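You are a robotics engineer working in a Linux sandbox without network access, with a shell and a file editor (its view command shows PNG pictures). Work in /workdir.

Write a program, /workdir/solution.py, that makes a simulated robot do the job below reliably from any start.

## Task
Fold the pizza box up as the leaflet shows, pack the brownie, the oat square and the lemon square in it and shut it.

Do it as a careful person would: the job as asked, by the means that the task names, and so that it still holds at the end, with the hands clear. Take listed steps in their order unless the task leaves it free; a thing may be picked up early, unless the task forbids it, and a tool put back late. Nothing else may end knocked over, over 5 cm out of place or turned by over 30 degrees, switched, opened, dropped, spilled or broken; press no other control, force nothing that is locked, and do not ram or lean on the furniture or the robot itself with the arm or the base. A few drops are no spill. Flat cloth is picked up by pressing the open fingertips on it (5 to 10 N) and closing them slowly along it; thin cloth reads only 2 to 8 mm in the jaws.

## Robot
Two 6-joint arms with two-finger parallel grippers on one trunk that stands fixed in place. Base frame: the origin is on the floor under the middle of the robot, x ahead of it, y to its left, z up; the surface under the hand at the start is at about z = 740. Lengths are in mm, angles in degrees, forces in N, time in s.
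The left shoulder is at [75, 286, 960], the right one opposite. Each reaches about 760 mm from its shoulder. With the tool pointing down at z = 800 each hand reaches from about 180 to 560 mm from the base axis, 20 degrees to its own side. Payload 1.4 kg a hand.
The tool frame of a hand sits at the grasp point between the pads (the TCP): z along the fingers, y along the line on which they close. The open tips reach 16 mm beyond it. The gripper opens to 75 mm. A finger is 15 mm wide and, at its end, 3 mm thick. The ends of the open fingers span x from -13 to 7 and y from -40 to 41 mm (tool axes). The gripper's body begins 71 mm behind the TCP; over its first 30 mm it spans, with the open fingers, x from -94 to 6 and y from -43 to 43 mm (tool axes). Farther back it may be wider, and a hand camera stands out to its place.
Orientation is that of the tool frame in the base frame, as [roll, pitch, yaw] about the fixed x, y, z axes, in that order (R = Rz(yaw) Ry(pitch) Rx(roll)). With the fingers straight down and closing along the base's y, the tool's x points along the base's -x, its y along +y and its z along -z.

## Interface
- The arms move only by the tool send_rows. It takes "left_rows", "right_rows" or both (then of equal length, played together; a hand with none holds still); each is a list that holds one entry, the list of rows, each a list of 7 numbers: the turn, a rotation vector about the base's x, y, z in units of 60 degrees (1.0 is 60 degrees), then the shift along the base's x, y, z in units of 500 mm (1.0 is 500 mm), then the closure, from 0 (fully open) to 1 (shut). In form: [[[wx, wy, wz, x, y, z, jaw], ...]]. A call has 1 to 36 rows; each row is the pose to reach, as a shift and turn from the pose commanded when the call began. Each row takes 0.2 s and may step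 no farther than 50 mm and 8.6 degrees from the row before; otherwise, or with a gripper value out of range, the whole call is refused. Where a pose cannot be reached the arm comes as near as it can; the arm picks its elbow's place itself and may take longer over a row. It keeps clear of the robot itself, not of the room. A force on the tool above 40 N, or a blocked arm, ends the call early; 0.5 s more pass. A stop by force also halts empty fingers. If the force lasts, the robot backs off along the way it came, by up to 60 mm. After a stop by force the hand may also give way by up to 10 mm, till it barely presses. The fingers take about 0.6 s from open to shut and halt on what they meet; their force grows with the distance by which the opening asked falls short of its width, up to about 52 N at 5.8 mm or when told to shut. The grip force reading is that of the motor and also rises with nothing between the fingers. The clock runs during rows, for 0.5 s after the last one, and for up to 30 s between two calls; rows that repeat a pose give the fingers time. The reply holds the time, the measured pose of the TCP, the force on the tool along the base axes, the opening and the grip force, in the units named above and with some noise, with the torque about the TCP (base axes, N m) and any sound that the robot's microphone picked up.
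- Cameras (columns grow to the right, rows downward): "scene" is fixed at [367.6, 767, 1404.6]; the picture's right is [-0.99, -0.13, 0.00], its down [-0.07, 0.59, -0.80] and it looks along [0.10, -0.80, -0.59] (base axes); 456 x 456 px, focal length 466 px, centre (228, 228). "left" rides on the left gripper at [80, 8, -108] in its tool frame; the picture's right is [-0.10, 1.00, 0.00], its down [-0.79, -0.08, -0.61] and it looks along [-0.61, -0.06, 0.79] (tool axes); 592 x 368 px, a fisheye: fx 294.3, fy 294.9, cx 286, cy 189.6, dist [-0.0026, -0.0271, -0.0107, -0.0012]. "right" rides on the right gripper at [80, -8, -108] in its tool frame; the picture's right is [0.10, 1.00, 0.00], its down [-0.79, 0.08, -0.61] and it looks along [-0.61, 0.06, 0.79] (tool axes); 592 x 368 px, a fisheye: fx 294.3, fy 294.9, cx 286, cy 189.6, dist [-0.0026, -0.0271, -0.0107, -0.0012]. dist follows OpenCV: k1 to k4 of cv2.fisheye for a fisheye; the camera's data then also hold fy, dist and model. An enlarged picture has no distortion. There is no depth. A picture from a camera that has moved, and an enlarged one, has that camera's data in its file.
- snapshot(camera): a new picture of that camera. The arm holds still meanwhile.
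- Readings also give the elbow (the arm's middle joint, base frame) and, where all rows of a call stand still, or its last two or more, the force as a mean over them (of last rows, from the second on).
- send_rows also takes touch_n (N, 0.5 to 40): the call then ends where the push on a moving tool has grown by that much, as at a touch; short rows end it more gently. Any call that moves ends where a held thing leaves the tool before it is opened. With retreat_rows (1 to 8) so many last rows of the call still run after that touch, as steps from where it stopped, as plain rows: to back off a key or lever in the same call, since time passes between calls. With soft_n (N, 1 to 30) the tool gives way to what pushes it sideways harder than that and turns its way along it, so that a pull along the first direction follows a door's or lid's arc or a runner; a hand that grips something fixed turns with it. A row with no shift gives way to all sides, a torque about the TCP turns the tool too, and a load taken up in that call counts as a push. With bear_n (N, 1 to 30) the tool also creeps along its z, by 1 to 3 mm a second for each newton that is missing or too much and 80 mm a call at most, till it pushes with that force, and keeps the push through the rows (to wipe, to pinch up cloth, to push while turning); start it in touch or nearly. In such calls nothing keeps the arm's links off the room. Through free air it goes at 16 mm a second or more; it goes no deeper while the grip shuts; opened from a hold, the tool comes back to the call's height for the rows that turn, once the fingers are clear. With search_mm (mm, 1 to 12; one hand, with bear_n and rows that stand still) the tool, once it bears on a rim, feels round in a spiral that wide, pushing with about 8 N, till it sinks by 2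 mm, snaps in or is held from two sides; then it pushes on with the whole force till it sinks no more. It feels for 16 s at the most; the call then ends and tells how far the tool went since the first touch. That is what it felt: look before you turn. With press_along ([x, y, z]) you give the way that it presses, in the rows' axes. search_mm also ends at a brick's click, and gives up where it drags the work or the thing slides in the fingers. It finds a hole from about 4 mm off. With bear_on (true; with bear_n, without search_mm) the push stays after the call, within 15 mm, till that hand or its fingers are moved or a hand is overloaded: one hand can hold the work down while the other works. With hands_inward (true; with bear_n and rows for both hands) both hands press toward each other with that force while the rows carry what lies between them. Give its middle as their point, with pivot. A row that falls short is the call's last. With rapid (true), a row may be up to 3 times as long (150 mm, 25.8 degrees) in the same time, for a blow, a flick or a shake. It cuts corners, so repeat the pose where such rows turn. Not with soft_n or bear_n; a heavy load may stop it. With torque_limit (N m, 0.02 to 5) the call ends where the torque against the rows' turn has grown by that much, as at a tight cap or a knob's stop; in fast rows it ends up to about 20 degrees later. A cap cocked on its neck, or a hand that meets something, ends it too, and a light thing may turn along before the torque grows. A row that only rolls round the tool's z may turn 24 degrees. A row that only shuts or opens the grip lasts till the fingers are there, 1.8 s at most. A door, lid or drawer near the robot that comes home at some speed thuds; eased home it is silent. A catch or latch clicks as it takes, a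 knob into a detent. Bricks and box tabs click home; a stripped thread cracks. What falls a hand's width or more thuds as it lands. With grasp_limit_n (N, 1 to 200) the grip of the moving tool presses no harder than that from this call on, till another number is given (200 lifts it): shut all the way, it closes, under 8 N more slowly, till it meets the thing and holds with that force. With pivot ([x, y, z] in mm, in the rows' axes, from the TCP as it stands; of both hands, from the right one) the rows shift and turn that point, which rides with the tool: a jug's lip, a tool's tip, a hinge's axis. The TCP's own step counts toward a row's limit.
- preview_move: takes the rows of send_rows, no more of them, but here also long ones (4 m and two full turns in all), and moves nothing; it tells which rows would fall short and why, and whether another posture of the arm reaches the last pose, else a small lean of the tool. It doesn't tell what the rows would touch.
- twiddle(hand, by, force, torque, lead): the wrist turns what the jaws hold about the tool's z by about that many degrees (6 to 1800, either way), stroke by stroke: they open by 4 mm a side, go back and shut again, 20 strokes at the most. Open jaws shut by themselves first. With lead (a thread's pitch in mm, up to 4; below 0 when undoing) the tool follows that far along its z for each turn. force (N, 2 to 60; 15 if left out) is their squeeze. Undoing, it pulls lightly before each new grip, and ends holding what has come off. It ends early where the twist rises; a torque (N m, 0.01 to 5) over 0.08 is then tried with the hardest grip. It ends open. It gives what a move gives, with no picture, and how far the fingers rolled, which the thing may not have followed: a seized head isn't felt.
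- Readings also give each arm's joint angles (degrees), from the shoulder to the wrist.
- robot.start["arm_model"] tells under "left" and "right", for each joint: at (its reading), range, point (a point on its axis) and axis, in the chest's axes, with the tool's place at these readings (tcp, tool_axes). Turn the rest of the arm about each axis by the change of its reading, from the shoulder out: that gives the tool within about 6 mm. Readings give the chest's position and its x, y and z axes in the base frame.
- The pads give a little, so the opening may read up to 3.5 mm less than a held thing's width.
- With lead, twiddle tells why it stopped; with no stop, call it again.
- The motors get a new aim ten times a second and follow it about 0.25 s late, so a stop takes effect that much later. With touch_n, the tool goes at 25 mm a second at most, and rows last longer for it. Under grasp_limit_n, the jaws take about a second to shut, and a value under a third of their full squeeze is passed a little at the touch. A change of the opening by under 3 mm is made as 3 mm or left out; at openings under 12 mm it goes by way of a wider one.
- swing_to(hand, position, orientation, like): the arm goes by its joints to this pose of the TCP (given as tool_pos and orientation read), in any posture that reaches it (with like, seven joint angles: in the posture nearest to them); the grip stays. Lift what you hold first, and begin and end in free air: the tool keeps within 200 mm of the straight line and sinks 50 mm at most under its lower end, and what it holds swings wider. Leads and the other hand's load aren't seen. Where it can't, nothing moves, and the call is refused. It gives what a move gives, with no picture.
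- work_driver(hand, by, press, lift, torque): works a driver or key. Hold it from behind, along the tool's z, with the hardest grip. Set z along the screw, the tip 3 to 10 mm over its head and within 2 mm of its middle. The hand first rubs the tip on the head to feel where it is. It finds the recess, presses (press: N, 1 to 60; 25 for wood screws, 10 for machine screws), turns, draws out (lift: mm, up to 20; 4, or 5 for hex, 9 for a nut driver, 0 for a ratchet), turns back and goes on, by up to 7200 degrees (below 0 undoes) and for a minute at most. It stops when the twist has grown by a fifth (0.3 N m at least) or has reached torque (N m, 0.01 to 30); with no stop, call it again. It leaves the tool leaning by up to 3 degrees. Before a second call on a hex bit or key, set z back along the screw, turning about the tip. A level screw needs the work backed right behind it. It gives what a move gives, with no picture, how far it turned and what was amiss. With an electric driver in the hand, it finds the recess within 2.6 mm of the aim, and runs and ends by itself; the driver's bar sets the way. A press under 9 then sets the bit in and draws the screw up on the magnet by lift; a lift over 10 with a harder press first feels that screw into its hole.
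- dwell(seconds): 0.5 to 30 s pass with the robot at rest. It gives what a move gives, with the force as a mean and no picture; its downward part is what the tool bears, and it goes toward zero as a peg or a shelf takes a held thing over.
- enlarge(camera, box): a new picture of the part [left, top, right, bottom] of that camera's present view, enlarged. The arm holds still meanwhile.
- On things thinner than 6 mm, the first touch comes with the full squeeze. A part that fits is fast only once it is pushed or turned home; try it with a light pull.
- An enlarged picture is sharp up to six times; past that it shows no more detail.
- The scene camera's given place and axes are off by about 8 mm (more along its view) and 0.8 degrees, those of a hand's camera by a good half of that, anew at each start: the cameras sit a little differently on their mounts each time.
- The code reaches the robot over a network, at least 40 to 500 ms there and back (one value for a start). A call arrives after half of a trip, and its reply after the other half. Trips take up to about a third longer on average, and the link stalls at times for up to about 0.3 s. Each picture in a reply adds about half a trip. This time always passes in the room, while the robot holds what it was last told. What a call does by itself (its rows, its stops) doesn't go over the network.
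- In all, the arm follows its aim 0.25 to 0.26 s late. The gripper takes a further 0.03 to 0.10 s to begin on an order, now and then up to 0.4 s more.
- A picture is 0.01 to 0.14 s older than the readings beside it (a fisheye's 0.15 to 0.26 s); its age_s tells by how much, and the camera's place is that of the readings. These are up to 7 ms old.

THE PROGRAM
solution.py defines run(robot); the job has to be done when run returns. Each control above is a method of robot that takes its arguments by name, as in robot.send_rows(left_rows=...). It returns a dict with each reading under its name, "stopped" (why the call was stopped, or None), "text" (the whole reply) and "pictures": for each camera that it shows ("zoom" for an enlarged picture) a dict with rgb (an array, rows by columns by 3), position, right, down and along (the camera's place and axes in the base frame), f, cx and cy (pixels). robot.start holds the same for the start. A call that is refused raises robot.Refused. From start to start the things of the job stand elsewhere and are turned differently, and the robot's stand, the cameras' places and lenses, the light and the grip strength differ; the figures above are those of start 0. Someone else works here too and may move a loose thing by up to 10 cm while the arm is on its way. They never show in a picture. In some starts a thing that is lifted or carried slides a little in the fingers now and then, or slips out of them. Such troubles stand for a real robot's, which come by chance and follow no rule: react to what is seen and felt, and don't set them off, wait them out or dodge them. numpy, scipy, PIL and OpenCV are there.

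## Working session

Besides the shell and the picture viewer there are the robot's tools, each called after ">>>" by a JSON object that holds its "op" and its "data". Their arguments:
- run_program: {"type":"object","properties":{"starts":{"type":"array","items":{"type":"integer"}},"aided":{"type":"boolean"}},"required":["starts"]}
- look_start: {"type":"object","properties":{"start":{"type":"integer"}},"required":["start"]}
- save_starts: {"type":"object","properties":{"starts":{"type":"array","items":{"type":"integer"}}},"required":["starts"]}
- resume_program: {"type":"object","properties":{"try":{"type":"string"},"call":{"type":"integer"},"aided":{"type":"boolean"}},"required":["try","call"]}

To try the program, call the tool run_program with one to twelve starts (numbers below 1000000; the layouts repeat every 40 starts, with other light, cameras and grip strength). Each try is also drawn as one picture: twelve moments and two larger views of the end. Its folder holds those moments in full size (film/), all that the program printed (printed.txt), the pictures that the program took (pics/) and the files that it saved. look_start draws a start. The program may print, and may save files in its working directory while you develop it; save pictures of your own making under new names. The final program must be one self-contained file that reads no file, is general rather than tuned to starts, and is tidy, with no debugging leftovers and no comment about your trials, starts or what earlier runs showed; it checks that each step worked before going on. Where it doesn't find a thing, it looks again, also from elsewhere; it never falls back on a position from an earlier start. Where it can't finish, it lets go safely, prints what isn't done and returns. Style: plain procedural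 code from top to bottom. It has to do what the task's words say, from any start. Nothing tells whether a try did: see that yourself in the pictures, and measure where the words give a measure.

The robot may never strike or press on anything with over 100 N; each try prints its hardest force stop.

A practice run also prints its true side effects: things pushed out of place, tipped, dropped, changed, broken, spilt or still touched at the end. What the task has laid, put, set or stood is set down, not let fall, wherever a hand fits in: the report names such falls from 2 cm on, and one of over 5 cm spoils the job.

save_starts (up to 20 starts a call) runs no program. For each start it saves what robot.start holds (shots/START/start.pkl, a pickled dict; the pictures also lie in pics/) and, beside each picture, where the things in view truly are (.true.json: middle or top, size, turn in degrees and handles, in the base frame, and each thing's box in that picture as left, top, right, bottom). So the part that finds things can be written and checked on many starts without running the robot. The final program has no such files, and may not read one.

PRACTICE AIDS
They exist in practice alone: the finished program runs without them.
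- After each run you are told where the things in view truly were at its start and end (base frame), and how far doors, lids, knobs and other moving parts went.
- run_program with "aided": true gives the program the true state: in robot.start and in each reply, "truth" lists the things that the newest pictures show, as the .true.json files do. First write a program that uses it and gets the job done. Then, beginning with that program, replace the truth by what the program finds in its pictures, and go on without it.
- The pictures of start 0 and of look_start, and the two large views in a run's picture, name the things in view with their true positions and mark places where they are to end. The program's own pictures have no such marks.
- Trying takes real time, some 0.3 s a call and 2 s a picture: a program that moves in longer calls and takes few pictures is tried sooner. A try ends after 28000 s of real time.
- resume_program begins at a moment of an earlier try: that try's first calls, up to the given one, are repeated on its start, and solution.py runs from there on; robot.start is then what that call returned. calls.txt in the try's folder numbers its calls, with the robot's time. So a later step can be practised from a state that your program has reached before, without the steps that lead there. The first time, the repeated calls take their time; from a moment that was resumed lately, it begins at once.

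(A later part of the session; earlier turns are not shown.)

```bash
cd /workdir; wc -l src/*.py; cat src/a_arm.py
```

```text
   333 src/a_arm.py
   260 src/b_box.py
   279 src/c_see.py
   178 src/d_look.py
   487 src/e_fold.py
   392 src/f_pack.py
    47 src/g_run.py
   145 src/z_dev.py
  2121 total
"""Fold the pizza box as its leaflet shows, pack the three cakes in it and shut it.

Lengths are in mm, forces in N. The box frame has its origin on the table under the middle of the
box's floor, x across the box and y toward the lid.
"""
import re
from contextlib import suppress
from itertools import cycle, product

import cv2
import numpy as np
from scipy.ndimage import map_coordinates
from scipy.optimize import least_squares
from scipy.spatial import cKDTree
from scipy.spatial.transform import Rotation

HANDS = ('left', 'right')
OTHER = {'left': 'right', 'right': 'left'}
SIGN = {'left': 1, 'right': -1}
TABLE = 740.0
X_AXIS, Y_AXIS, UP = np.eye(3)
DOWN = np.diag([-1.0, 1.0, -1.0])
S = {}  # what is known just now: the robot, its arms, the box and the room round it


class Setback(Exception):
    """A move or a step did not go as planned."""


class Unfinished(Exception):
    """The job cannot be taken further."""


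def sind(a):
    return np.sin(np.radians(a))


def cosd(a):
    return np.cos(np.radians(a))


def norm(v):
    return np.linalg.norm(v, axis=-1)


def rot(w):
    w = np.asarray(w, float)
    return Rotation.from_rotvec(w.reshape(-1, 3)).as_matrix().reshape(w.shape[:-1] + (3, 3))


def turn(axis, degrees):
    return rot(np.radians(np.asarray(degrees, float))[..., None] * axis)


def rotvec(R):
    return Rotation.from_matrix(R.reshape(-1, 3, 3)).as_rotvec().reshape(R.shape[:-1])


def times(R, v):
    return (R @ np.asarray(v, float)[..., None])[..., 0]


def inverse(R):
    return np.swapaxes(R, -1, -2)


# ---------------------------------------------------------------- the arms

Q_ZERO = np.radians([0, 0, 90, 0, 90, 0])
Q_LOW = np.radians([-148, -88, 2, -88, 2, -118])
Q_HIGH = np.radians([173, 118, 175, 88, 178, 118])
JOINTS = np.array([[60, 0, 919.1], [80, 0, 960], [80, 0, 1224], [325, 0, 1284], [399, 0, 1284], [434.3, 0, 1284]])
TCP = np.array([565.3, 0, 1240])
TOOL = np.array([[0, 0, 1.0], [0, 1, 0], [-1, 0, 0]])
TIP = np.array([0, 0, 14.0])  # the fingertips in the tool frame
MASSES = [(1, 1.24, (80, 0, 1092)), (2, 0.85, (202.5, 0, 1254)), (3, 0.46, (362, 0, 1284)),
          (4, 0.35, (434.3, 0, 1284)), (5, 0.7, (480.3, 0, 1280))]  # link, kg, place
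STIFFNESS = np.array([80, 80, 80, 10, 10, 10.0])  # N m per radian
FRICTION = np.radians([0.45, 0.85, 0.55, 0.3, 0.45, 0.45])  # how far the joints trail their command
LASH = np.array([0.185, 0.03, 0.05, 0.05, 0.04, 0.08])  # how far they trail their reading, degrees
Q_USUAL = np.radians([20, 25, 85, 70, 90, 0])
# Errors of an arm, as expected and their spread. Rows: the joints' offsets, their bend per N m of weight, their play
# under it and their drift per radian (degrees); the shift and turn of the camera on its mount, and of the arm's foot.
ERRORS = np.array([[0, 0.7, -0.3, 0, 0, 0], [0, 0, 0.22, 0, 0, 0], [0, 0, 0, 0.2, 0.05, 0.35],
                   [0, 0, -0.4, -0.55, -0.4, 0], [0, 0, 0, 0, 0, 0], [5, 0, -2.5, 0, -1.2, 0]])
ERROR_SPREAD = np.array([[0.7, 0.7, 0.7, 2, 2, 2], [0, 0, 0.03, 0, 0.3, 0], [0, 0, 0, 0.2, 0, 0.3],
                         [0.3, 0.3, 0.3, 0.3, 0.3, 0.3], [3, 3, 4, 0.35, 0.35, 0.35], [15, 8, 5, 0.4, 0.6, 0]])
AS_READ = 0 * ERRORS  # the arm as the robot takes it to be


def foot(hand, errors=None):
    """Turn and shift that take an arm to its place on the trunk."""
    shift, tilt = np.split((S['errors'][hand] if errors is None else errors)[5], 2)
    R, pivot = rot(np.radians(tilt)), np.array([60, 0, 900])
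    return R, pivot - R @ pivot + shift + [0, 300 * SIGN[hand], 0]


def links(hand, q, errors=None):
    """Turn and shift of each link, and the point and direction of each joint's axis."""
    s = SIGN[hand]
    axes = np.array([[0, 0, -s], [0, 1, 0], [0, 1, 0], [0, 1, 0], [0, 0, s], [-s, 0, 0]], float)
    turns, (R, t), out = rot((q - Q_ZERO)[..., None] * axes), foot(hand, errors), []
    for i in range(6):
        point = R @ JOINTS[i] + t + 0 * q[..., :3]
        R = R @ turns[..., i, :, :]
        t = point - R @ JOINTS[i]
        out.append((R, t, point, R @ axes[i]))
    return out


def forward(hand, q, errors=None):
    R, t = links(hand, q, errors)[5][:2]
    return R @ TCP + t, R @ TOOL


def backward(hand, p, R, errors=None):
    """Joint angles for a tool pose, and their margin to the limits in degrees (below 0: out of reach)."""
    s, (R0, t0) = SIGN[hand], foot(hand, errors)
    c = (p + R @ [-44, 0, -166.3] - t0) @ R0 - [60, 0, 960]
    az = np.arctan2(c[..., 1], c[..., 0])
    ca, sa = np.cos(az)[..., None], np.sin(az)[..., None]
    M = R0.T @ R @ TOOL.T
    m0, m1 = ca * M[..., 0, :] + sa * M[..., 1, :], ca * M[..., 1, :] - sa * M[..., 0, :]
    pitch = (np.arctan2(-M[..., 2, 0], m0[..., 0]) + np.pi / 2) % (2 * np.pi) - np.pi / 2
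    r, z = np.hypot(c[..., 0], c[..., 1]) - 20 - 74 * np.cos(pitch), c[..., 2] + 74 * np.sin(pitch)
    d = np.hypot(r, z)
    upper = np.arctan2(r, z) - np.arccos(np.clip((264 ** 2 + d * d - 252.24 ** 2) / (528 * d), -1, 1))
    fore = np.arctan2(r - 264 * np.sin(upper), z - 264 * np.cos(upper)) % (2 * np.pi) - np.radians(76.24)
    q = np.stack([-s * az, upper, fore - upper + np.pi / 2, pitch - fore,
                  np.pi / 2 + s * np.arcsin(np.clip(m1[..., 0], -1, 1)), -s * np.arctan2(-m1[..., 2], m1[..., 1])], -1)
    return q, np.minimum(np.degrees(np.minimum(q - Q_LOW, Q_HIGH - q)).min(-1), (514 - d) / 2)


def torques(L, point, force):
    """Joint torques (N m) of a force at a point."""
    return np.stack([(np.cross(axis, point - at) * force).sum(-1) for _, _, at, axis in L], -1) / 1000


def weight_torques(hand, q):
    L = links(hand, q)
    return sum(torques(L, L[i][0] @ c + L[i][1], -9.81 * m * UP) * (np.arange(6) <= i) for i, m, c in MASSES)


def misreading(hand, q, lag=0.0, errors=None, tau=None):
    """True minus read joint angles; `lag` is how far the readings are behind their command, `tau` the load."""
    offset, bend, play, drift = (S['errors'][hand] if errors is None else errors)[:4]
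    tau = weight_torques(hand, q) if tau is None else tau
    return np.radians(offset + bend * tau + play * np.tanh(tau / 0.05) + drift * (q - Q_USUAL) - LASH * np.tanh(lag / 0.0026))


def read_joints(hand):
    R = Rotation.from_euler('xyz', S['reply'][hand + '_orientation'], degrees=True).as_matrix()
    return backward(hand, np.array(S['reply'][hand + '_tool_pos']), R, AS_READ)[0]


def true_joints(hand):
    q = read_joints(hand)
    lag = S[hand]['sent'] - q
    return q + misreading(hand, q, lag, tau=weight_torques(hand, q) - STIFFNESS * lag * S[hand]['F'].any())


def opening(hand):
    return S['reply'][hand + '_gripper_width']


def take_over(hand, w):
    """Go on from where the arm is read to be."""
    q = read_joints(hand)
    S[hand] = dict(sent=q, aim=q + misreading(hand, q), lead=np.zeros(6), w=w, F=np.zeros(3), off=np.zeros(3), adrift=True)


# ---------------------------------------------------------------- moving

def pose(p, R, w=None, off=TIP, F=(0, 0, 0), n=0):
    """A waypoint: the tool's point `off` is at p and pushes with F; the jaws are w apart; n rows lead there."""
    return dict(p=np.array(p, float), R=R, w=w, off=np.array(off, float), F=np.array(F, float), n=n)


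def shifted(k, by, **changes):
    return dict(k, p=k['p'] + by, **changes)


def sided(s, way):
    """A way as it is (s = 1), or its mirror image across the box for the other hand (s = -1)."""
    M, N = np.diag([s, 1, 1]), np.diag([1, s, 1])
    return [dict(k, p=M @ k['p'], R=M @ k['R'] @ N, off=N @ k['off'], F=M @ k['F']) for k in way]


def leaning(tilt, pitch, spin=180):
    """A tool turned about the upright, then leant toward the box's right and toward its front."""
    return turn(X_AXIS, tilt) @ turn(Y_AXIS, pitch) @ turn(UP, spin) @ DOWN


def on_box(way):
    c, R = S['place']
    return [dict(k, p=c + R @ k['p'], R=R @ k['R'], F=R @ k['F']) for k in way]


def tool_poses(way):
    return np.array([k['p'] - k['R'] @ k['off'] for k in way]), np.array([k['R'] for k in way])


def call(control, **arguments):
    """Use one of the robot's controls, and count the clicks that are heard meanwhile."""
    reply = getattr(S['robot'], control)(**arguments)
    S['clicks'] += reply['text'].count('click')
    return reply


def send(jobs, resumes=3, **options):
    """Play rows of joint targets and openings, for one hand or both. Card that leaves the jaws does not end them."""
    parts, tables = 0, {}
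    for hand, rows in jobs.items():
        Q = np.vstack([S[hand]['sent'], rows[:, :6]])
        p, R = forward(hand, Q)
        parts = np.max([parts + 0 * rows[:, 0], norm(np.diff(p, axis=0)) / 44,
                        np.degrees(norm(rotvec(R[1:] @ inverse(R[:-1])))) / 7.8,
                        np.degrees(abs(np.diff(Q, axis=0))).max(1) / (5.5 if norm(S[hand]['F']) > 6 else 11)], 0)
    steps = np.concatenate([i + np.arange(1, m + 1) / m for i, m in enumerate(parts.astype(int) + 1)])
    fine = {hand: np.array([np.interp(steps, range(len(rows) + 1), np.r_[first, column]) for first, column
                            in zip(S[hand]['sent'], rows.T)] + [rows[np.ceil(steps - 1e-6).astype(int) - 1, 6]]).T
            for hand, rows in jobs.items()}
    for first in range(0, len(steps), 36):
        for hand in jobs:
            chunk = fine[hand][first:first + 36]
            (p0, R0), (p, R) = forward(hand, S[hand]['sent'], AS_READ), forward(hand, chunk[:, :6], AS_READ)
            table = np.c_[np.degrees(rotvec(R @ R0.T)) / 60, (p - p0) / 500, np.clip(1 - chunk[:, 6] / 75, 0, 1)]
            tables[hand + '_rows'] = [table.tolist()]
            S[hand].update(sent=chunk[-1, :6], w=chunk[-1, 6])
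        S['reply'] = reply = call('send_rows', **options, **tables)
        short = re.search(r'\(row (\d+): ([^;]*); short by', reply['text'])
        if reply['stopped'] and 'held thing' in reply['stopped'] and resumes:
            row = min(first + int(re.search(r'\d+', reply['stopped'])[0]), len(steps) - 1)
            pressing = {hand: np.r_[S[hand]['sent'], S[hand]['w']][None] for hand in HANDS
                        if hand not in jobs and S[hand]['F'].any()}
            for hand in HANDS:
                S[hand].update(sent=read_joints(hand), adrift=True)
            if pressing:
                send(pressing)
            return send({hand: rows[row:] for hand, rows in fine.items()}, resumes - 1, **options)
        if reply['stopped'] or short:
            for hand in HANDS if reply['stopped'] else jobs:
                take_over(hand, 0 if S[hand]['w'] == 0 else opening(hand))
                if not reply['stopped']:
                    S[hand]['sent'] = fine[hand][first + int(short[1]) - 1, :6]
            S['margin'] = min(S['margin'] + 4 * ('body' in reply['text']), 18)
            raise Setback(reply['stopped'] or short[2])


def swing_true(hand):
    """After a stop or a shortfall, make the arm's command the one that is kept here."""
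    p, R = forward(hand, S[hand]['sent'], AS_READ)
    try:
        S['reply'] = call(
            'swing_to', hand=hand, position=p.tolist(), like=list(S['reply'][hand + '_joint angles']),
            orientation=Rotation.from_matrix(R).as_euler('xyz', degrees=True).tolist())
        S[hand]['adrift'] = False
    except S['robot'].Refused as refusal:
        print('Refused:', refusal)


def follow(jobs, wait=0, **options):
    """Take the arms through true joint angles, allowing for misreading and friction."""
    rows = {}
    for hand, (Q, W, push) in jobs.items():
        arm, lead = S[hand], []
        for step in np.diff(np.vstack([arm['aim'], Q]), axis=0):
            arm['lead'] = np.clip(arm['lead'] + 3 * step, -FRICTION, FRICTION)
            lead.append(arm['lead'])
        aims = np.c_[np.clip(Q - misreading(hand, Q) + lead + push, Q_LOW + 0.02, Q_HIGH - 0.02), W]
        rows[hand], arm['aim'] = np.vstack([aims] + [aims[-1]] * wait), Q[-1]
    send(rows, **options)


def overshoot(hand, Q, point, force):
    """How far the soft joints must be aimed beyond Q to push with that force."""
    push = torques(links(hand, Q), point, force) / STIFFNESS
    return push * np.minimum(1, 76 / (norm(forward(hand, Q + push)[0] - forward(hand, Q)[0]) + 1e-9))[..., None]


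def straight(hand, way, step, swing):
    """Joint angles, openings and pushes that lead straight from waypoint to waypoint."""
    arm, rows = S[hand], []
    (p, R), w, F, off = forward(hand, arm['aim']), arm['w'], arm['F'], arm['off']
    for k in way:
        start, v = p + R @ k['off'], rotvec(k['R'] @ R.T)
        far = max(norm(k['p'] - start), norm(k['p'] - k['R'] @ k['off'] - p))
        n = k['n'] or int(max(far / step, np.degrees(norm(v)) / swing, norm(k['F'] - F) / 3.5)) + 1
        w = w if k['w'] is None else k['w']
        for t in np.arange(1, n + 1) / n:
            Rt, c = rot(v * t) @ R, start + (k['p'] - start) * t
            rows.append((c - Rt @ k['off'], Rt, w, c + Rt @ (off - k['off']) * (1 - t), F + (k['F'] - F) * t))
        p, R, F, off = rows[-1][0], rows[-1][1], k['F'], k['off']
    P, R, W, touch, forces = (np.array(column) for column in zip(*rows))
    Q, margin = backward(hand, P, R)
    if margin.min() < -1:
        raise Setback('a pose is beyond the %s arm' % hand)
    return Q, W, overshoot(hand, Q, touch, forces)


def move_hands(ways, step=30, swing=6.5, **options):
    follow({hand: straight(hand, way, step, swing) for hand, way in ways.items()}, **options)
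    for hand, way in ways.items():
        S[hand].update(F=way[-1]['F'], off=way[-1]['off'])


def move(hand, way, **options):
    move_hands({hand: way}, **options)


def work(hand, way, **options):
    move(hand, on_box(way), **options)


def fingertips(hand):
    p, R = forward(hand, true_joints(hand))
    return p + R @ TIP


def touching(hand):
    """Where that point of the tool is which its last waypoint was about."""
    p, R = forward(hand, true_joints(hand))
    return p + R @ S[hand]['off']


def pushing(hand):
    """The force with which the tool pushes, from how far the joints stay behind their command."""
    q, trust = read_joints(hand), 1 / np.array([0.4, 1.3, 0.8, 0.1, 0.08, 0.08])
    p, R = forward(hand, q)
    J = torques(links(hand, q), p + R @ S[hand]['off'], np.eye(3)).T
    return np.linalg.lstsq(J * trust[:, None], STIFFNESS * (S[hand]['sent'] - q) * trust, rcond=None)[0]
```

```bash
cd /workdir; cat src/b_box.py src/c_see.py
```

```text
# ---------------------------------------------------------------- the box

def mirrored(half):
    return half + [(-x, y) for x, y in half[::-1]]


def flipped(s, outline):
    return [(s * x, y) for x, y in outline]


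# Each panel: its parent, a point of its crease, the way out from there and its outline, all as it lies flat.
PANELS = {'floor': (None, (0, 0), (0, 1), mirrored([(76.5, 81.6), (76.5, -81.6)])),
          'front wall': ('floor', (0, -81.6), (0, -1), mirrored([(76.3, -81.6), (76.3, -128.6)])),
          'wall top': ('front wall', (0, -128.6), (0, -1), mirrored([(72.4, -128.6), (72, -135.3)])),
          'inner wall': ('wall top', (0, -135.3), (0, -1), mirrored([(72, -135.3), (69.6, -178.4)])),
          'back wall': ('floor', (0, 81.6), (0, 1), mirrored([(75.5, 128.9), (75.5, 81.6)])),
          'lid': ('back wall', (0, 128.9), (0, 1), mirrored([(72, 280.4), (72, 128.9)])),
          'lid flap': ('lid', (0, 280.4), (0, 1), mirrored([(54.8, 318.5), (66.4, 280.4)]))}
LATCHED = {'front wall': 89.4, 'wall top': 84, 'inner wall': 96, 'left side': 89.5, 'right side': 89.5,
           'left front ear': 90, 'right front ear': 90}  # the angles that the tabs in their slots fix
SIDE = {-1: 'left', 1: 'right'}
for s, name in SIDE.items():
    PANELS[name + ' side'] = ('floor', (76.5 * s, 0), (s, 0), flipped(
        s, [(76.5, 78.25), (121.9, 78.25), (121.9, -78.25), (76.5, -78.25)]))
    PANELS[name + ' front ear'] = (name + ' side', (0, -78.25), (0, -1), flipped(
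        s, [(78.6, -78.25), (119.9, -78.25), (119.8, -117.2), (109.6, -136.9), (78.6, -136.9)]))
    PANELS[name + ' back ear'] = (name + ' side', (0, 78.25), (0, 1), flipped(
        s, [(78.7, 78.25), (78.7, 131.9), (110.5, 131.9), (120, 112.4), (120, 78.25)]))
    PANELS[name + ' lid wing'] = ('lid', (72 * s, 0), (s, 0), flipped(
        s, [(72, 273), (109.7, 258.1), (109.8, 176.7), (102.6, 162.3), (94.8, 150), (86.9, 141.1), (79, 135.9),
            (72, 134.2)]))


def panel_frames(angles):
    """Turn and shift that take each panel from flat to its place in the box frame."""
    frames = {}
    for name, (parent, crease, out, _) in PANELS.items():
        R0, t0 = frames[parent] if parent else (np.eye(3), np.zeros(3))
        crease, R = np.array([*crease, 1.5]), turn(np.array([out[1], -out[0], 0.0]), angles.get(name, 0))
        frames[name] = (R0 @ R, t0 + R0 @ (crease - R @ crease))
    return frames


def spread(outline, step=8):
    """Points all over a panel."""
    P = np.array(outline, 'f4')
    grid = np.mgrid[P[:, 0].min():P[:, 0].max():step, P[:, 1].min():P[:, 1].max():step].reshape(2, -1).T
    points = [p for p in grid if cv2.pointPolygonTest(P, (float(p[0]), float(p[1])), False) > 0]
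    for a, b in zip(P, np.roll(P, 1, 0)):
        points += list(np.linspace(a, b, int(norm(b - a) / step) + 2))
    return np.c_[points, np.full(len(points), 1.5)]


PANEL_POINTS = {name: spread(panel[3]) for name, panel in PANELS.items()}


def card_points(angles, skip=()):
    return np.vstack([PANEL_POINTS[name] @ R.T + t for name, (R, t) in panel_frames(angles).items() if name not in skip])


def placed(x, y, yaw):
    return np.array([x, y, TABLE]), turn(UP, yaw)


def yaw_of(R):
    return np.degrees(np.arctan2(R[1, 0], R[0, 0]))


def spot_of(place):
    return np.array([*place[0][:2], yaw_of(place[1])])


def to_box(p):
    return (p - S['place'][0]) @ S['place'][1]


def from_box(p):
    return np.asarray(p, float) @ S['place'][1].T + S['place'][0]


# ---------------------------------------------------------------- keeping clear

# The arm as balls (x, y, z, radius): a finger and the gripper in the tool frame, the rest on its links.
FINGER = np.array([(0, 2, 8, 6), (-8, 5, -15, 13), (-15, 9, -44, 20), (-50, 10, -50, 15), (-82, 11, -56, 15)], float)
PALM = np.array([(-20, 22, -78, 24), (-68, 22, -78, 24), (-20, -22, -78, 24), (-68, -22, -78, 24), (-44, 0, -105, 32),
                 (-44, 0, -135, 32), (-44, 0, -166, 32), (92, 0, -120, 22), (20, 0, -118, 10), (55, 0, -119, 10)], float)
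LIMBS = {3: np.array([(399, 0, 1319, 40), (399, 0, 1349, 44), (325, 0, 1284, 38), (362, 0, 1314, 38)], float),
         2: np.array([(x, 0, 1284, 35) for x in (275, 225, 175, 125, 80)], float),
         1: np.array([(80, 0, z, 40) for z in (1224, 1145, 1066)], float)}
RADII = np.vstack([FINGER, FINGER, PALM, *LIMBS.values()])[:, 3]
CELL, MAP_CORNER, MAP_SHAPE = 4.0, np.array([0, -700.0]), (250, 350)  # the map of the table


def balls(hand, q, w, errors=None):
    L = links(hand, q, errors)
    R, p = L[5][0] @ TOOL, L[5][0] @ TCP + L[5][1]
    finger = FINGER[:, :3] + np.asarray(w, float)[..., None, None] * [0, 0.5, 0] + 0 * p[..., None, :]
    tool = np.concatenate([finger, finger * [1, -1, 1], PALM[:, :3] + 0 * p[..., None, :]], -2)
    limbs = [B[:, :3] @ inverse(L[i][0]) + L[i][1][..., None, :] for i, B in LIMBS.items()]
    return np.concatenate([tool @ inverse(R) + p[..., None, :]] + limbs, -2)


def aimed_balls(hand, Q, w, push=0):
    """The arm where the robot takes it to be sent."""
    return balls(hand, Q - misreading(hand, Q) + push, w, AS_READ)


def on_map(distances, P):
    cell = np.clip(((P[..., :2] - MAP_CORNER) / CELL + 0.5).astype(int), 0, np.array(MAP_SHAPE) - 1)
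    return distances[cell[..., 0], cell[..., 1]]


def off_body(hand, B):
    """Least distance of the balls from the robot's chest and shoulder."""
    d = np.minimum(np.hypot(np.maximum(B[..., 0] - 161, 0), np.maximum(B[..., 2] - 857, 0)),
                   np.hypot(B[..., 0] - 60, B[..., 1] - 300 * SIGN[hand]) - 66)
    return (d - RADII)[..., :-6].min(-1) - S['margin']


def room(B):
    """Least distance of the balls from the table and the things on it."""
    d = B[..., 2] - TABLE - 3
    d[..., [0, 1, 5, 6]] = 999
    for distances, top in S['things']:
        d = np.minimum(d, np.hypot(on_map(distances, B), np.maximum(B[..., 2] - top, 0)))
    return (d - RADII).min(-1)


def off_card(B, angles=None, skip=()):
    """Least distance of the balls from the panels that stand up."""
    P = card_points(angles or S['angles'], skip)
    P = np.vstack([from_box(P[P[:, 2] > 8]), np.zeros(3)])
    return (np.minimum(cKDTree(P).query(B, distance_upper_bound=120)[0], 120) - RADII).min(-1)


def apart(B, other):
    """Least distance of the balls from those of the other arm, in any of its poses."""
    A, C = B.reshape(-1, 3).astype('f4'), other.reshape(-1, 3).astype('f4')
    d = np.sqrt(np.maximum((A * A).sum(1)[:, None] + (C * C).sum(1) - 2 * A @ C.T, 0))
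    d -= np.tile(RADII, len(C) // len(RADII)).astype('f4')
    return (d.min(1).reshape(B.shape[:-1]) - RADII).min(-1)


def arm_now(hand):
    """The arm where it is and where it is aimed."""
    return np.array([balls(hand, S[hand]['aim'], S[hand]['w']), balls(hand, S[hand]['sent'], S[hand]['w'], AS_READ)])


def reach(hand, way):
    """Joint angles, their margins and the balls along a way, and the balls where its forces aim the arm."""
    P, R = tool_poses(way)
    Q, margin = backward(hand, P, R)
    W = [k['w'] or 0 for k in way]
    push = overshoot(hand, Q, np.array([k['p'] for k in way]), np.array([k['F'] for k in way]))
    return Q, margin, balls(hand, Q, W), aimed_balls(hand, Q, W, push)


def between(points):
    return np.vstack([np.linspace(a, b, int(np.degrees(abs(b - a).max()) / 3.5) + 2)[1:]
                      for a, b in zip(points[:-1], points[1:])])


def raised(hand, p, R, z):
    """Joint angles at the highest place up to z over a pose that the arm reaches."""
    Q, margin = backward(hand, p + np.linspace(0, max(z - p[2], 0), 9)[:, None] * UP, R + np.zeros((9, 1, 1)))
    return Q[max(np.cumprod(margin > 2).sum() - 1, 0)]


def travel(hand, target, wait=0):
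    """Go to a waypoint in free air by a route that keeps clear of everything."""
    arm, dice = S[hand], np.random.default_rng(0)
    w = arm['w'] if target['w'] is None else target['w']
    start, end = forward(hand, arm['aim']), (target['p'] - target['R'] @ target['off'], target['R'])
    goal, margin = backward(hand, *end)
    if margin < -1:
        raise Setback('a pose is beyond the %s arm' % hand)
    other, best = arm_now(OTHER[hand]), (-np.inf, None)
    for attempt in range(160):
        heights = [0, 860, 900, 950][attempt] + np.zeros(2) if attempt < 4 else dice.uniform(800, 1000, 2)
        a, b = raised(hand, *start, heights[0]), raised(hand, *end, heights[1])
        middle = (a + b) / 2 + (attempt > 3) * dice.normal(0, [0.3, 0.35, 0.25, 0.3, 0.25, 0.2])
        Q = between([arm['aim'], a, np.clip(middle, Q_LOW + 0.1, Q_HIGH - 0.1), b, goal])
        B = balls(hand, Q, max(w, arm['w']))
        tips = forward(hand, Q)[0][:, 2] - 14 - TABLE
        clear = np.min([room(B) * 2, off_body(hand, aimed_balls(hand, Q, 75)) * 2, off_card(B) * 1.5,
                        apart(B, other) - 5, tips], 0)
        score = clear.min() - min(clear[0], clear[-1], 30)
        if score > best[0]:
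            best = (score, Q)
        if score > -3:
            break
    if best[0] < -20:
        raise Setback('no clear way for the %s arm' % hand)
    p, R = forward(hand, np.vstack([arm['aim'], best[1]]))
    cost = np.cumsum(np.maximum(norm(np.diff(p, axis=0)) / 38, np.degrees(norm(rotvec(R[1:] @ inverse(R[:-1])))) / 7.2))
    at = np.linspace(0, cost[-1], int(cost[-1]) + 2)[1:]
    Q = np.array([np.interp(at, np.r_[0, cost], np.r_[first, column]) for first, column in zip(arm['aim'], best[1].T)]).T
    arm['F'], arm['off'] = np.zeros(3), target['off']
    follow({hand: (Q, [w] * len(Q), 0)}, wait=wait)
    if arm['adrift']:
        swing_true(hand)


def park(hand):
    """Take a hand out of the way, to its own side of the box."""
    y = np.clip(SIGN[hand] * S['place'][0][1] + 310, 330, 560)
    target = pose([250, y * SIGN[hand], 975], turn(UP, SIGN[hand] * (y - 300) / 6) @ DOWN, 75)
    if norm(fingertips(hand) - target['p']) > 60:
        travel(hand, target)


def lift_off(hand, height=70, w=None):
    """Stop pushing and go straight up."""
    p, R = forward(hand, S[hand]['aim'])
    top = forward(hand, raised(hand, p, R, p[2] + height))[0]
    move(hand, [pose(p + R @ TIP, R, w, n=3), pose(top + R @ TIP, R)])


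def recover():
    """After a setback: let go and lift clear."""
    for hand in HANDS:
        for _ in range(3):
            try:
                if fingertips(hand)[2] < 880 or S[hand]['F'].any():
                    lift_off(hand, w=min(opening(hand) + 20, 75) if opening(hand) > 1 else 0)
                if S[hand]['adrift']:
                    swing_true(hand)
                break
            except (Setback, S['robot'].Refused):
                take_over(hand, opening(hand))


def attempt(action, *arguments):
    """Do something, and tell whether it went through without a setback."""
    try:
        action(*arguments)
        return True
    except (Setback, S['robot'].Refused) as setback:
        print('Setback:', setback)
        recover()
        return False


def merit(hand, way, skip=None, angles=None):
    """How safely the arm goes a way on the box (under 0: not at all), and its balls on it, as reached and as aimed."""
    way = on_box(way)
    margin = backward(hand, *tool_poses(way))[1].min()
    if margin < 0:
        return 4 * margin - 20, None
    _, _, B, aimed = reach(hand, way)
    score = min(4 * margin, 2 * room(B).min(), 2 * off_body(hand, aimed).min())
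    if skip is not None and score > 0:
        score = min(score, 3 * off_card(B, angles, skip).min())
    return score, np.stack([B, aimed], 1)


def best_of(plans):
    return max(plans, key=lambda plan: plan[0])


# ---------------------------------------------------------------- seeing the box

def borders(outline):
    """Outward normals and offsets of the sides of a convex outline."""
    P = np.array(outline, float)
    sides = np.roll(P, -1, 0) - P
    normals = sides[:, ::-1] * [1, -1] / norm(sides)[:, None]
    normals *= np.sign(((P - P.mean(0)) * normals).sum(1))[:, None]
    return normals, (normals * P).sum(1)


BORDERS = {name: borders(panel[3]) for name, panel in PANELS.items()}


def outside(name, P):
    return (P[..., :2] @ BORDERS[name][0].T - BORDERS[name][1]).max(-1)


def rim(name):
    """Points round a panel: x, y, the way out and the kind of edge (0 crease, 1 cut, 2 slot)."""
    P, rows = np.array(PANELS[name][3], float), []
    for a, b, out in zip(P, np.roll(P, -1, 0), BORDERS[name][0]):
        for p in np.linspace(a, b, int(norm(b - a) / 5) + 2)[1:-1]:
            if not (p[1] < -178 and 21 < abs(p[0]) < 62):
                rows.append([*p, *out, min(outside(other, p + out) for other in PANELS) > 0])
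    if name == 'floor':
        rows += [[s * x, y, 0, out, 2] for s in SIDE for x in range(27, 57, 5) for y, out in ((-72.1, -1), (-76.6, 1))]
    return np.array(rows, float)


RIMS = {name: rim(name) for name in PANELS}


def descendants(names):
    found = list(names)
    for name, panel in PANELS.items():
        if panel[0] in found and name not in found:
            found.append(name)
    return found


def colours(picture):
    """The smoothed picture, and the logarithms of red over green, blue over green and green."""
    rgb = cv2.GaussianBlur(picture['rgb'].astype('f4'), (0, 0), 0.8) + 6
    L = np.log(cv2.GaussianBlur(rgb, (0, 0), 0.9))
    return rgb, L - L[..., 1:2] * np.array([1, 0, 1], 'f4')


def table_colour(picture):
    """How a camera sees the table, which is the greenest thing in a picture of it."""
    tint = colours(picture)[1].reshape(-1, 3)
    tint = tint[(tint[:, 1] > 3.6) & (abs(tint[:, 0] - tint[:, 2]) < 0.6)]
    grey = tint[:, 0] + tint[:, 2]
    return np.median(tint[grey < np.percentile(grey, 6) + 0.08], 0)


def view_of(hand, picture):
    """A hand camera's picture, balanced on the green of the table, with the state of the arms."""
    (rgb, tint), balance, q = colours(picture), S['balance'][hand], read_joints(hand)
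    red, light, blue = np.moveaxis(tint - balance, 2, 0)
    p, R = forward(hand, q, AS_READ)
    U, _, V = np.linalg.svd(np.array([picture['right'], picture['down'], picture['along']]).T)
    return dict(hand=hand, lens={k: picture[k] for k in ('f', 'fy', 'cx', 'cy', 'dist')},
                mount=((picture['position'] - p) @ R, R.T @ U @ V), q=q, lag=S[hand]['sent'] - q, tau=weight_torques(hand, q),
                arms=np.array([balls(h, true_joints(h), opening(h)) for h in (hand, OTHER[hand])]),
                warmth=(rgb[..., 0] * np.exp(-balance[0]) - 0.85 * rgb[..., 1]) * np.exp(-balance[1]),
                shade=np.log(rgb[..., 0]), tint=np.dstack([red, blue, light]),
                table=((red + blue < 0.09) & (abs(red - blue) < 0.4) & (red < 0.17) & (light > -1.4)).astype('f4'),
                card=((red > 0.22) & (blue < -0.04)).astype('f4'))


def camera(view, errors=None):
    """Where the camera truly was, and its axes."""
    hand, (c, C) = view['hand'], view['mount']
    errors = S['errors'][hand] if errors is None else errors
    p, R = forward(hand, view['q'] + misreading(hand, view['q'], view['lag'], errors, view['tau']), errors)
    return p + R @ (c + errors[4, :3]), R @ rot(np.radians(errors[4, 3:])) @ C


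def project(lens, eye, P):
    d = (P - eye[0]) @ eye[1]
    r = np.hypot(d[..., 0], d[..., 1]) + 1e-9
    t = np.minimum(np.arctan2(r, d[..., 2]), 1.3)
    scale = t * np.polyval([*lens['dist'][::-1], 1], t * t) / r
    return d[..., :2] * scale[..., None] * [lens['f'], lens['fy']] + [lens['cx'] - 0.5, lens['cy'] - 0.5]


def sample(image, U):
    return map_coordinates(image, [U[..., 1], U[..., 0]], order=1, mode='nearest')


def in_picture(U):
    return (abs(U[..., 1] - 184) < 179) & (np.hypot(U[..., 0] - 286, U[..., 1] - 190) < 280)


def behind_chest(eye, P):
    at = np.clip((857 - P[..., 2]) / np.maximum(eye[..., 2] - P[..., 2], 1), 0, 1)
    return np.minimum(P[..., 0], P[..., 0] + at * (eye[..., 0] - P[..., 0])) < 163


def behind_arms(arms, eye, P):
    """Which points the robot hides from the eye."""
    C, radii = arms.reshape(-1, 3) - eye, np.tile(RADII, len(arms)) + 4
    C, radii = C[norm(C) > 62], radii[norm(C) > 62]
    far = norm(P - eye)[:, None]
    along = (P - eye) / far @ C.T
    hit = ((C * C).sum(1) - along ** 2 < radii ** 2) & (along > 0) & (along < far + radii)
    return hit.any(1) | behind_chest(eye, P)


def card_ahead(frames, eye, P, margin):
    """How far before each point its line of sight first meets a panel (very negative: it meets none)."""
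    first = np.full(len(P), -1e4)
    for name, (R, t) in frames.items():
        a, d = (eye - t) @ R, (P - eye) @ R
        s = (1.5 - a[2]) / (d[:, 2] + 1e-9)
        hit = (s > 0) & (outside(name, a + s[:, None] * d) < margin)
        first = np.where(hit, np.maximum(first, (1 - s) * norm(d)), first)
    return first


def edges(view, eye, place, angles, names):
    """The edges of some panels that the camera can see, and where they should be in its picture."""
    frames, spot, parts = panel_frames(angles), (eye[0] - place[0]) @ place[1], []
    for name in names:
        (R, t), E = frames[name], RIMS[name]
        local = (spot - t) @ R
        face, out = np.sign(local[2] - 1.5), np.c_[E[:, 2:4], np.zeros(len(E))]
        blunt = (E[:, 4] == 1) & (((local[:2] - E[:, :2]) * E[:, 2:4]).sum(1) > 0) & (R[2, 2] < 0.8)
        flat = np.c_[E[:, :2], np.where(blunt, 1.5, 1.5 + 1.5 * face)]
        across = np.cross(np.cross(UP, out), flat - local)
        across *= (np.sign((across * (out - 0.15 * face * UP)).sum(1)) / (norm(across) + 1e-9))[:, None]
        parts.append((np.full(len(E), list(PANELS).index(name)), flat, E[:, 4], flat @ R.T + t, across @ R.T, blunt))
    panel, flat, kind, P, across, blunt = (np.concatenate(column) for column in zip(*parts))
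    world = P @ place[1].T + place[0]
    U = project(view['lens'], eye, world)
    normal = project(view['lens'], eye, world + across @ place[1].T) - U
    drop = -card_ahead(frames, spot, P + 5 * across, 0)
    skyline = (drop > 9e3) | (kind == 2)
    seen = (in_picture(U) & ~behind_arms(view['arms'], eye[0], world) & (skyline | blunt | (drop > 14))
            & (card_ahead(frames, spot, P - 0.5 * across, 2) < np.where(kind == 2, 5, 16)))
    below = P + (P - spot) * (3 - P[:, 2:]) / (P[:, 2:] - spot[2])
    found = dict(panel=panel, flat=flat, kind=kind, U=U, normal=normal / (norm(normal)[:, None] + 1e-9), skyline=skyline,
                 blunt=blunt, at_slot=(abs(abs(below[:, 0]) - 41.5) < 21) & (abs(below[:, 1] + 74.3) < 6))
    return {key: value[seen] for key, value in found.items()}


def profiles(image, E, steps):
    return sample(image, E['U'][:, None] + E['normal'][:, None] * steps[:, None])


def snap(view, E, reach):
    """Keep the edge points where the card ends within so many pixels, and move them there."""
    steps = np.arange(-reach - 1.25, reach + 1.3, 0.25)
    v, beyond = profiles(view['warmth'], E, steps), profiles(view['card'], E, steps[5:-5] + 3.5) * (E['kind'][:, None] < 2)
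    drop = (v[:, :-10] - v[:, 10:]) / (v[:, :-10] + v[:, 10:] + 0.5)
    k = ((v[:, :-10] - v[:, 10:]) * (drop > 0.06) * (1 - 0.85 * beyond) * (1 - 0.3 * abs(steps[5:-5]) / reach)).argmax(1)
    good = E['skyline'] & (k > 0) & (k < drop.shape[1] - 1)
    moved = dict(E, U=E['U'] + E['normal'] * steps[5:-5][k][:, None])
    return {key: value[good] for key, value in moved.items()}


def misfit(view, eye, place, frames, E):
    R, t = (np.array(column)[E['panel']] for column in zip(*frames.values()))
    U = project(view['lens'], eye, (times(R, E['flat']) + t) @ place[1].T + place[0])
    return ((U - E['U']) * E['normal']).sum(1)


def fit(view, place, angles, names, hinges=(), slack=1, reaches=(14, 7, 4, 2.5, 2.5), shift=30):
    """Bring the box, and some of its hinges, onto its skyline in a picture. Also gives the edge points that agree."""
    eye, x = camera(view), np.zeros(6 + len(hinges))
    spread = np.r_[shift, shift, slack, 0.15 * slack, 0.15 * slack, shift / 4, [5] * len(hinges)]

    def state(x):
        return ((place[0] + x[:3], rot(np.radians(x[3:6])) @ place[1]),
                dict(angles, **{name: angles[name] + change for name, change in zip(hinges, x[6:])}))

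    def residuals(x):
        moved, bent = state(x)
        d = misfit(view, eye, moved, panel_frames(bent), E) / scale
        return np.r_[d / np.sqrt(1 + d * d / 2) * np.where(E['kind'] > 0, 0.5, 0.25), x / spread]

    for reach in reaches:
        expected = edges(view, eye, *state(x), names)
        E, scale = snap(view, expected, reach), reach / 3.5
        x = least_squares(residuals, x, x_scale=spread, max_nfev=8).x
    place, angles = state(x)
    close = abs(misfit(view, eye, place, panel_frames(angles), E)) < 1.3
    return place, angles, {key: value[close] for key, value in E.items()}, close.sum() / (expected['skyline'].sum() + 20)


def search(views, place, angles, names, far, turned):
    """The pose near `place` at which the box best covers the card in the pictures and leaves the table free."""
    frames = panel_frames(angles)
    inner = card_points(angles, [name for name in PANELS if name not in names])[::11]
    ring = np.mgrid[-170:171:16, -230:370:16, 0:1].reshape(3, -1).T.astype(float)
    gap = cKDTree(card_points(angles)[:, :2]).query(ring[:, :2])[0]
    ring, parts = ring[(gap > 8) & (gap < 40)], []
    for view in views:
        eye = camera(view)
        free = ring[card_ahead(frames, (eye[0] - place[0]) @ place[1], ring, 5) < -9e3]
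        vote = view['card'] - view['table']
        parts += [(view['lens'], eye, inner, vote), (view['lens'], eye, free, -vote)]
    best = spot_of(place)
    for step, spin, steps, spins in ((18, 6, int(far / 18), int(turned / 6)), (6, 2, 2, 2)):
        tries = best + np.mgrid[-steps:steps + 1, -steps:steps + 1, -spins:spins + 1].reshape(3, -1).T * [step, step, spin]
        R, score = inverse(turn(UP, tries[:, 2])), 0
        for lens, eye, P, vote in parts:
            U = project(lens, eye, P @ R + np.c_[tries[:, :2], np.full(len(tries), TABLE)][:, None])
            column, row = np.clip(U[..., 0], 0, 591).astype(int), np.clip(U[..., 1], 0, 367).astype(int)
            score = score + (vote[row, column] * in_picture(U)).sum(1)
        best = tries[score.argmax()]
    return placed(*best)


def evidence(view, angles, names):
    """How well the picture bears out some panels at these angles: they end against the table, or stand out from other card."""
    eye, steps = camera(view), np.arange(-3, 3.1, 1.5)
    E = edges(view, eye, S['place'], angles, names)
    warmth, jump = profiles(view['warmth'], E, steps), abs(np.diff(profiles(view['shade'], E, steps))).max(1)
    inner, outer = warmth[:, :2].mean(1), warmth[:, -2:].mean(1)
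    ends = np.clip(np.maximum((inner - outer) / (inner + 0.1) / 0.45, jump / J0), 0, 1) - B0
    marks = (np.clip((jump - 0.025) / np.where(E['blunt'], J1, J2), 0, 1) - np.where(E['blunt'], B1, B2)) * ~E['at_slot']
    crowd = np.exp(-norm(E['U'][:, None] - E['U']) ** 2 / 18).sum(1)
    P = from_box(card_points(angles, [name for name in PANELS if name not in names])[::3])
    U = project(view['lens'], eye, P)
    return (np.where(E['skyline'], ends, marks * np.where(E['blunt'], 1, W2)) / crowd).sum() - WT * sample(view['table'], U[in_picture(U)]).sum()
J0=.6;B0=.5;J1=.13;J2=.06;B1=.45;B2=.4;W2=.7;WT=.35


def settle(view, choices):
    """Choose how the hinges stand, with the box at its supposed place, and fit it all to the picture."""
    angles = dict(S['angles'])
    for options in choices:
        names = descendants(options[0])
        angles.update(max(options, key=lambda option: evidence(view, dict(angles, **option), names)))
    if angles['inner wall'] == LATCHED['inner wall']:
        angles.update(LATCHED)
    hinges = [name for name, panel in PANELS.items() if angles[name] != LATCHED.get(name)
              and (angles[name] > 5 or angles.get(panel[0], 0) > 60)]
    place, angles, _, quality = fit(view, S['place'], angles, PANELS, hinges, 1, (4, 2.5, 2.5))
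    return quality, placed(*spot_of(place)), angles


def locate(view, choices=()):
    """Find the box in a picture: how surely, its place and its angles. Each choice lists ways in which hinges may stand."""
    doubtful = descendants([name for options in choices for name in options[0]])
    known, before, results = [name for name in PANELS if name not in doubtful], S['place'], []
    for far, names in product((False, True), (known, PANELS)[:1 + bool(doubtful)]):
        start = search([view], before, S['angles'], names, 130, 36) if far else before
        S['place'] = fit(view, start, S['angles'], names)[0]
        results.append(settle(view, choices))
        if results[-1][0] > 0.7:
            break
    S['place'] = before
    return best_of(results)


def calibrate(views):
    """Fit the arms' errors and the blank's pose to the edge points found in pictures of the flat blank."""
    frames, start = panel_frames({}), spot_of(S['place'])
    free = ERROR_SPREAD > 0

    def state(x):
        errors = {hand: ERRORS.copy() for hand in HANDS}
        for hand, part in zip(HANDS, np.split(x[3:], 2)):
            errors[hand][free] += part * ERROR_SPREAD[free]
        return placed(*(start + 20 * x[:3])), errors

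    def residuals(x):
        place, errors = state(x)
        d = [misfit(view, camera(view, errors[view['hand']]), place, frames, view['edges']) for view in views]
        astray = [(forward(hand, Q_USUAL + misreading(hand, Q_USUAL, errors=errors[hand]), errors[hand])[0]
                   - forward(hand, Q_USUAL, AS_READ)[0]) / 4 for hand in HANDS]
        return np.concatenate([x] + astray + [v * np.sqrt(16 / len(v) / (1 + np.mean(v * v) / 9) ** 0.5) for v in d])

    return state(least_squares(residuals, np.zeros(3 + 2 * free.sum()), max_nfev=12).x)
```

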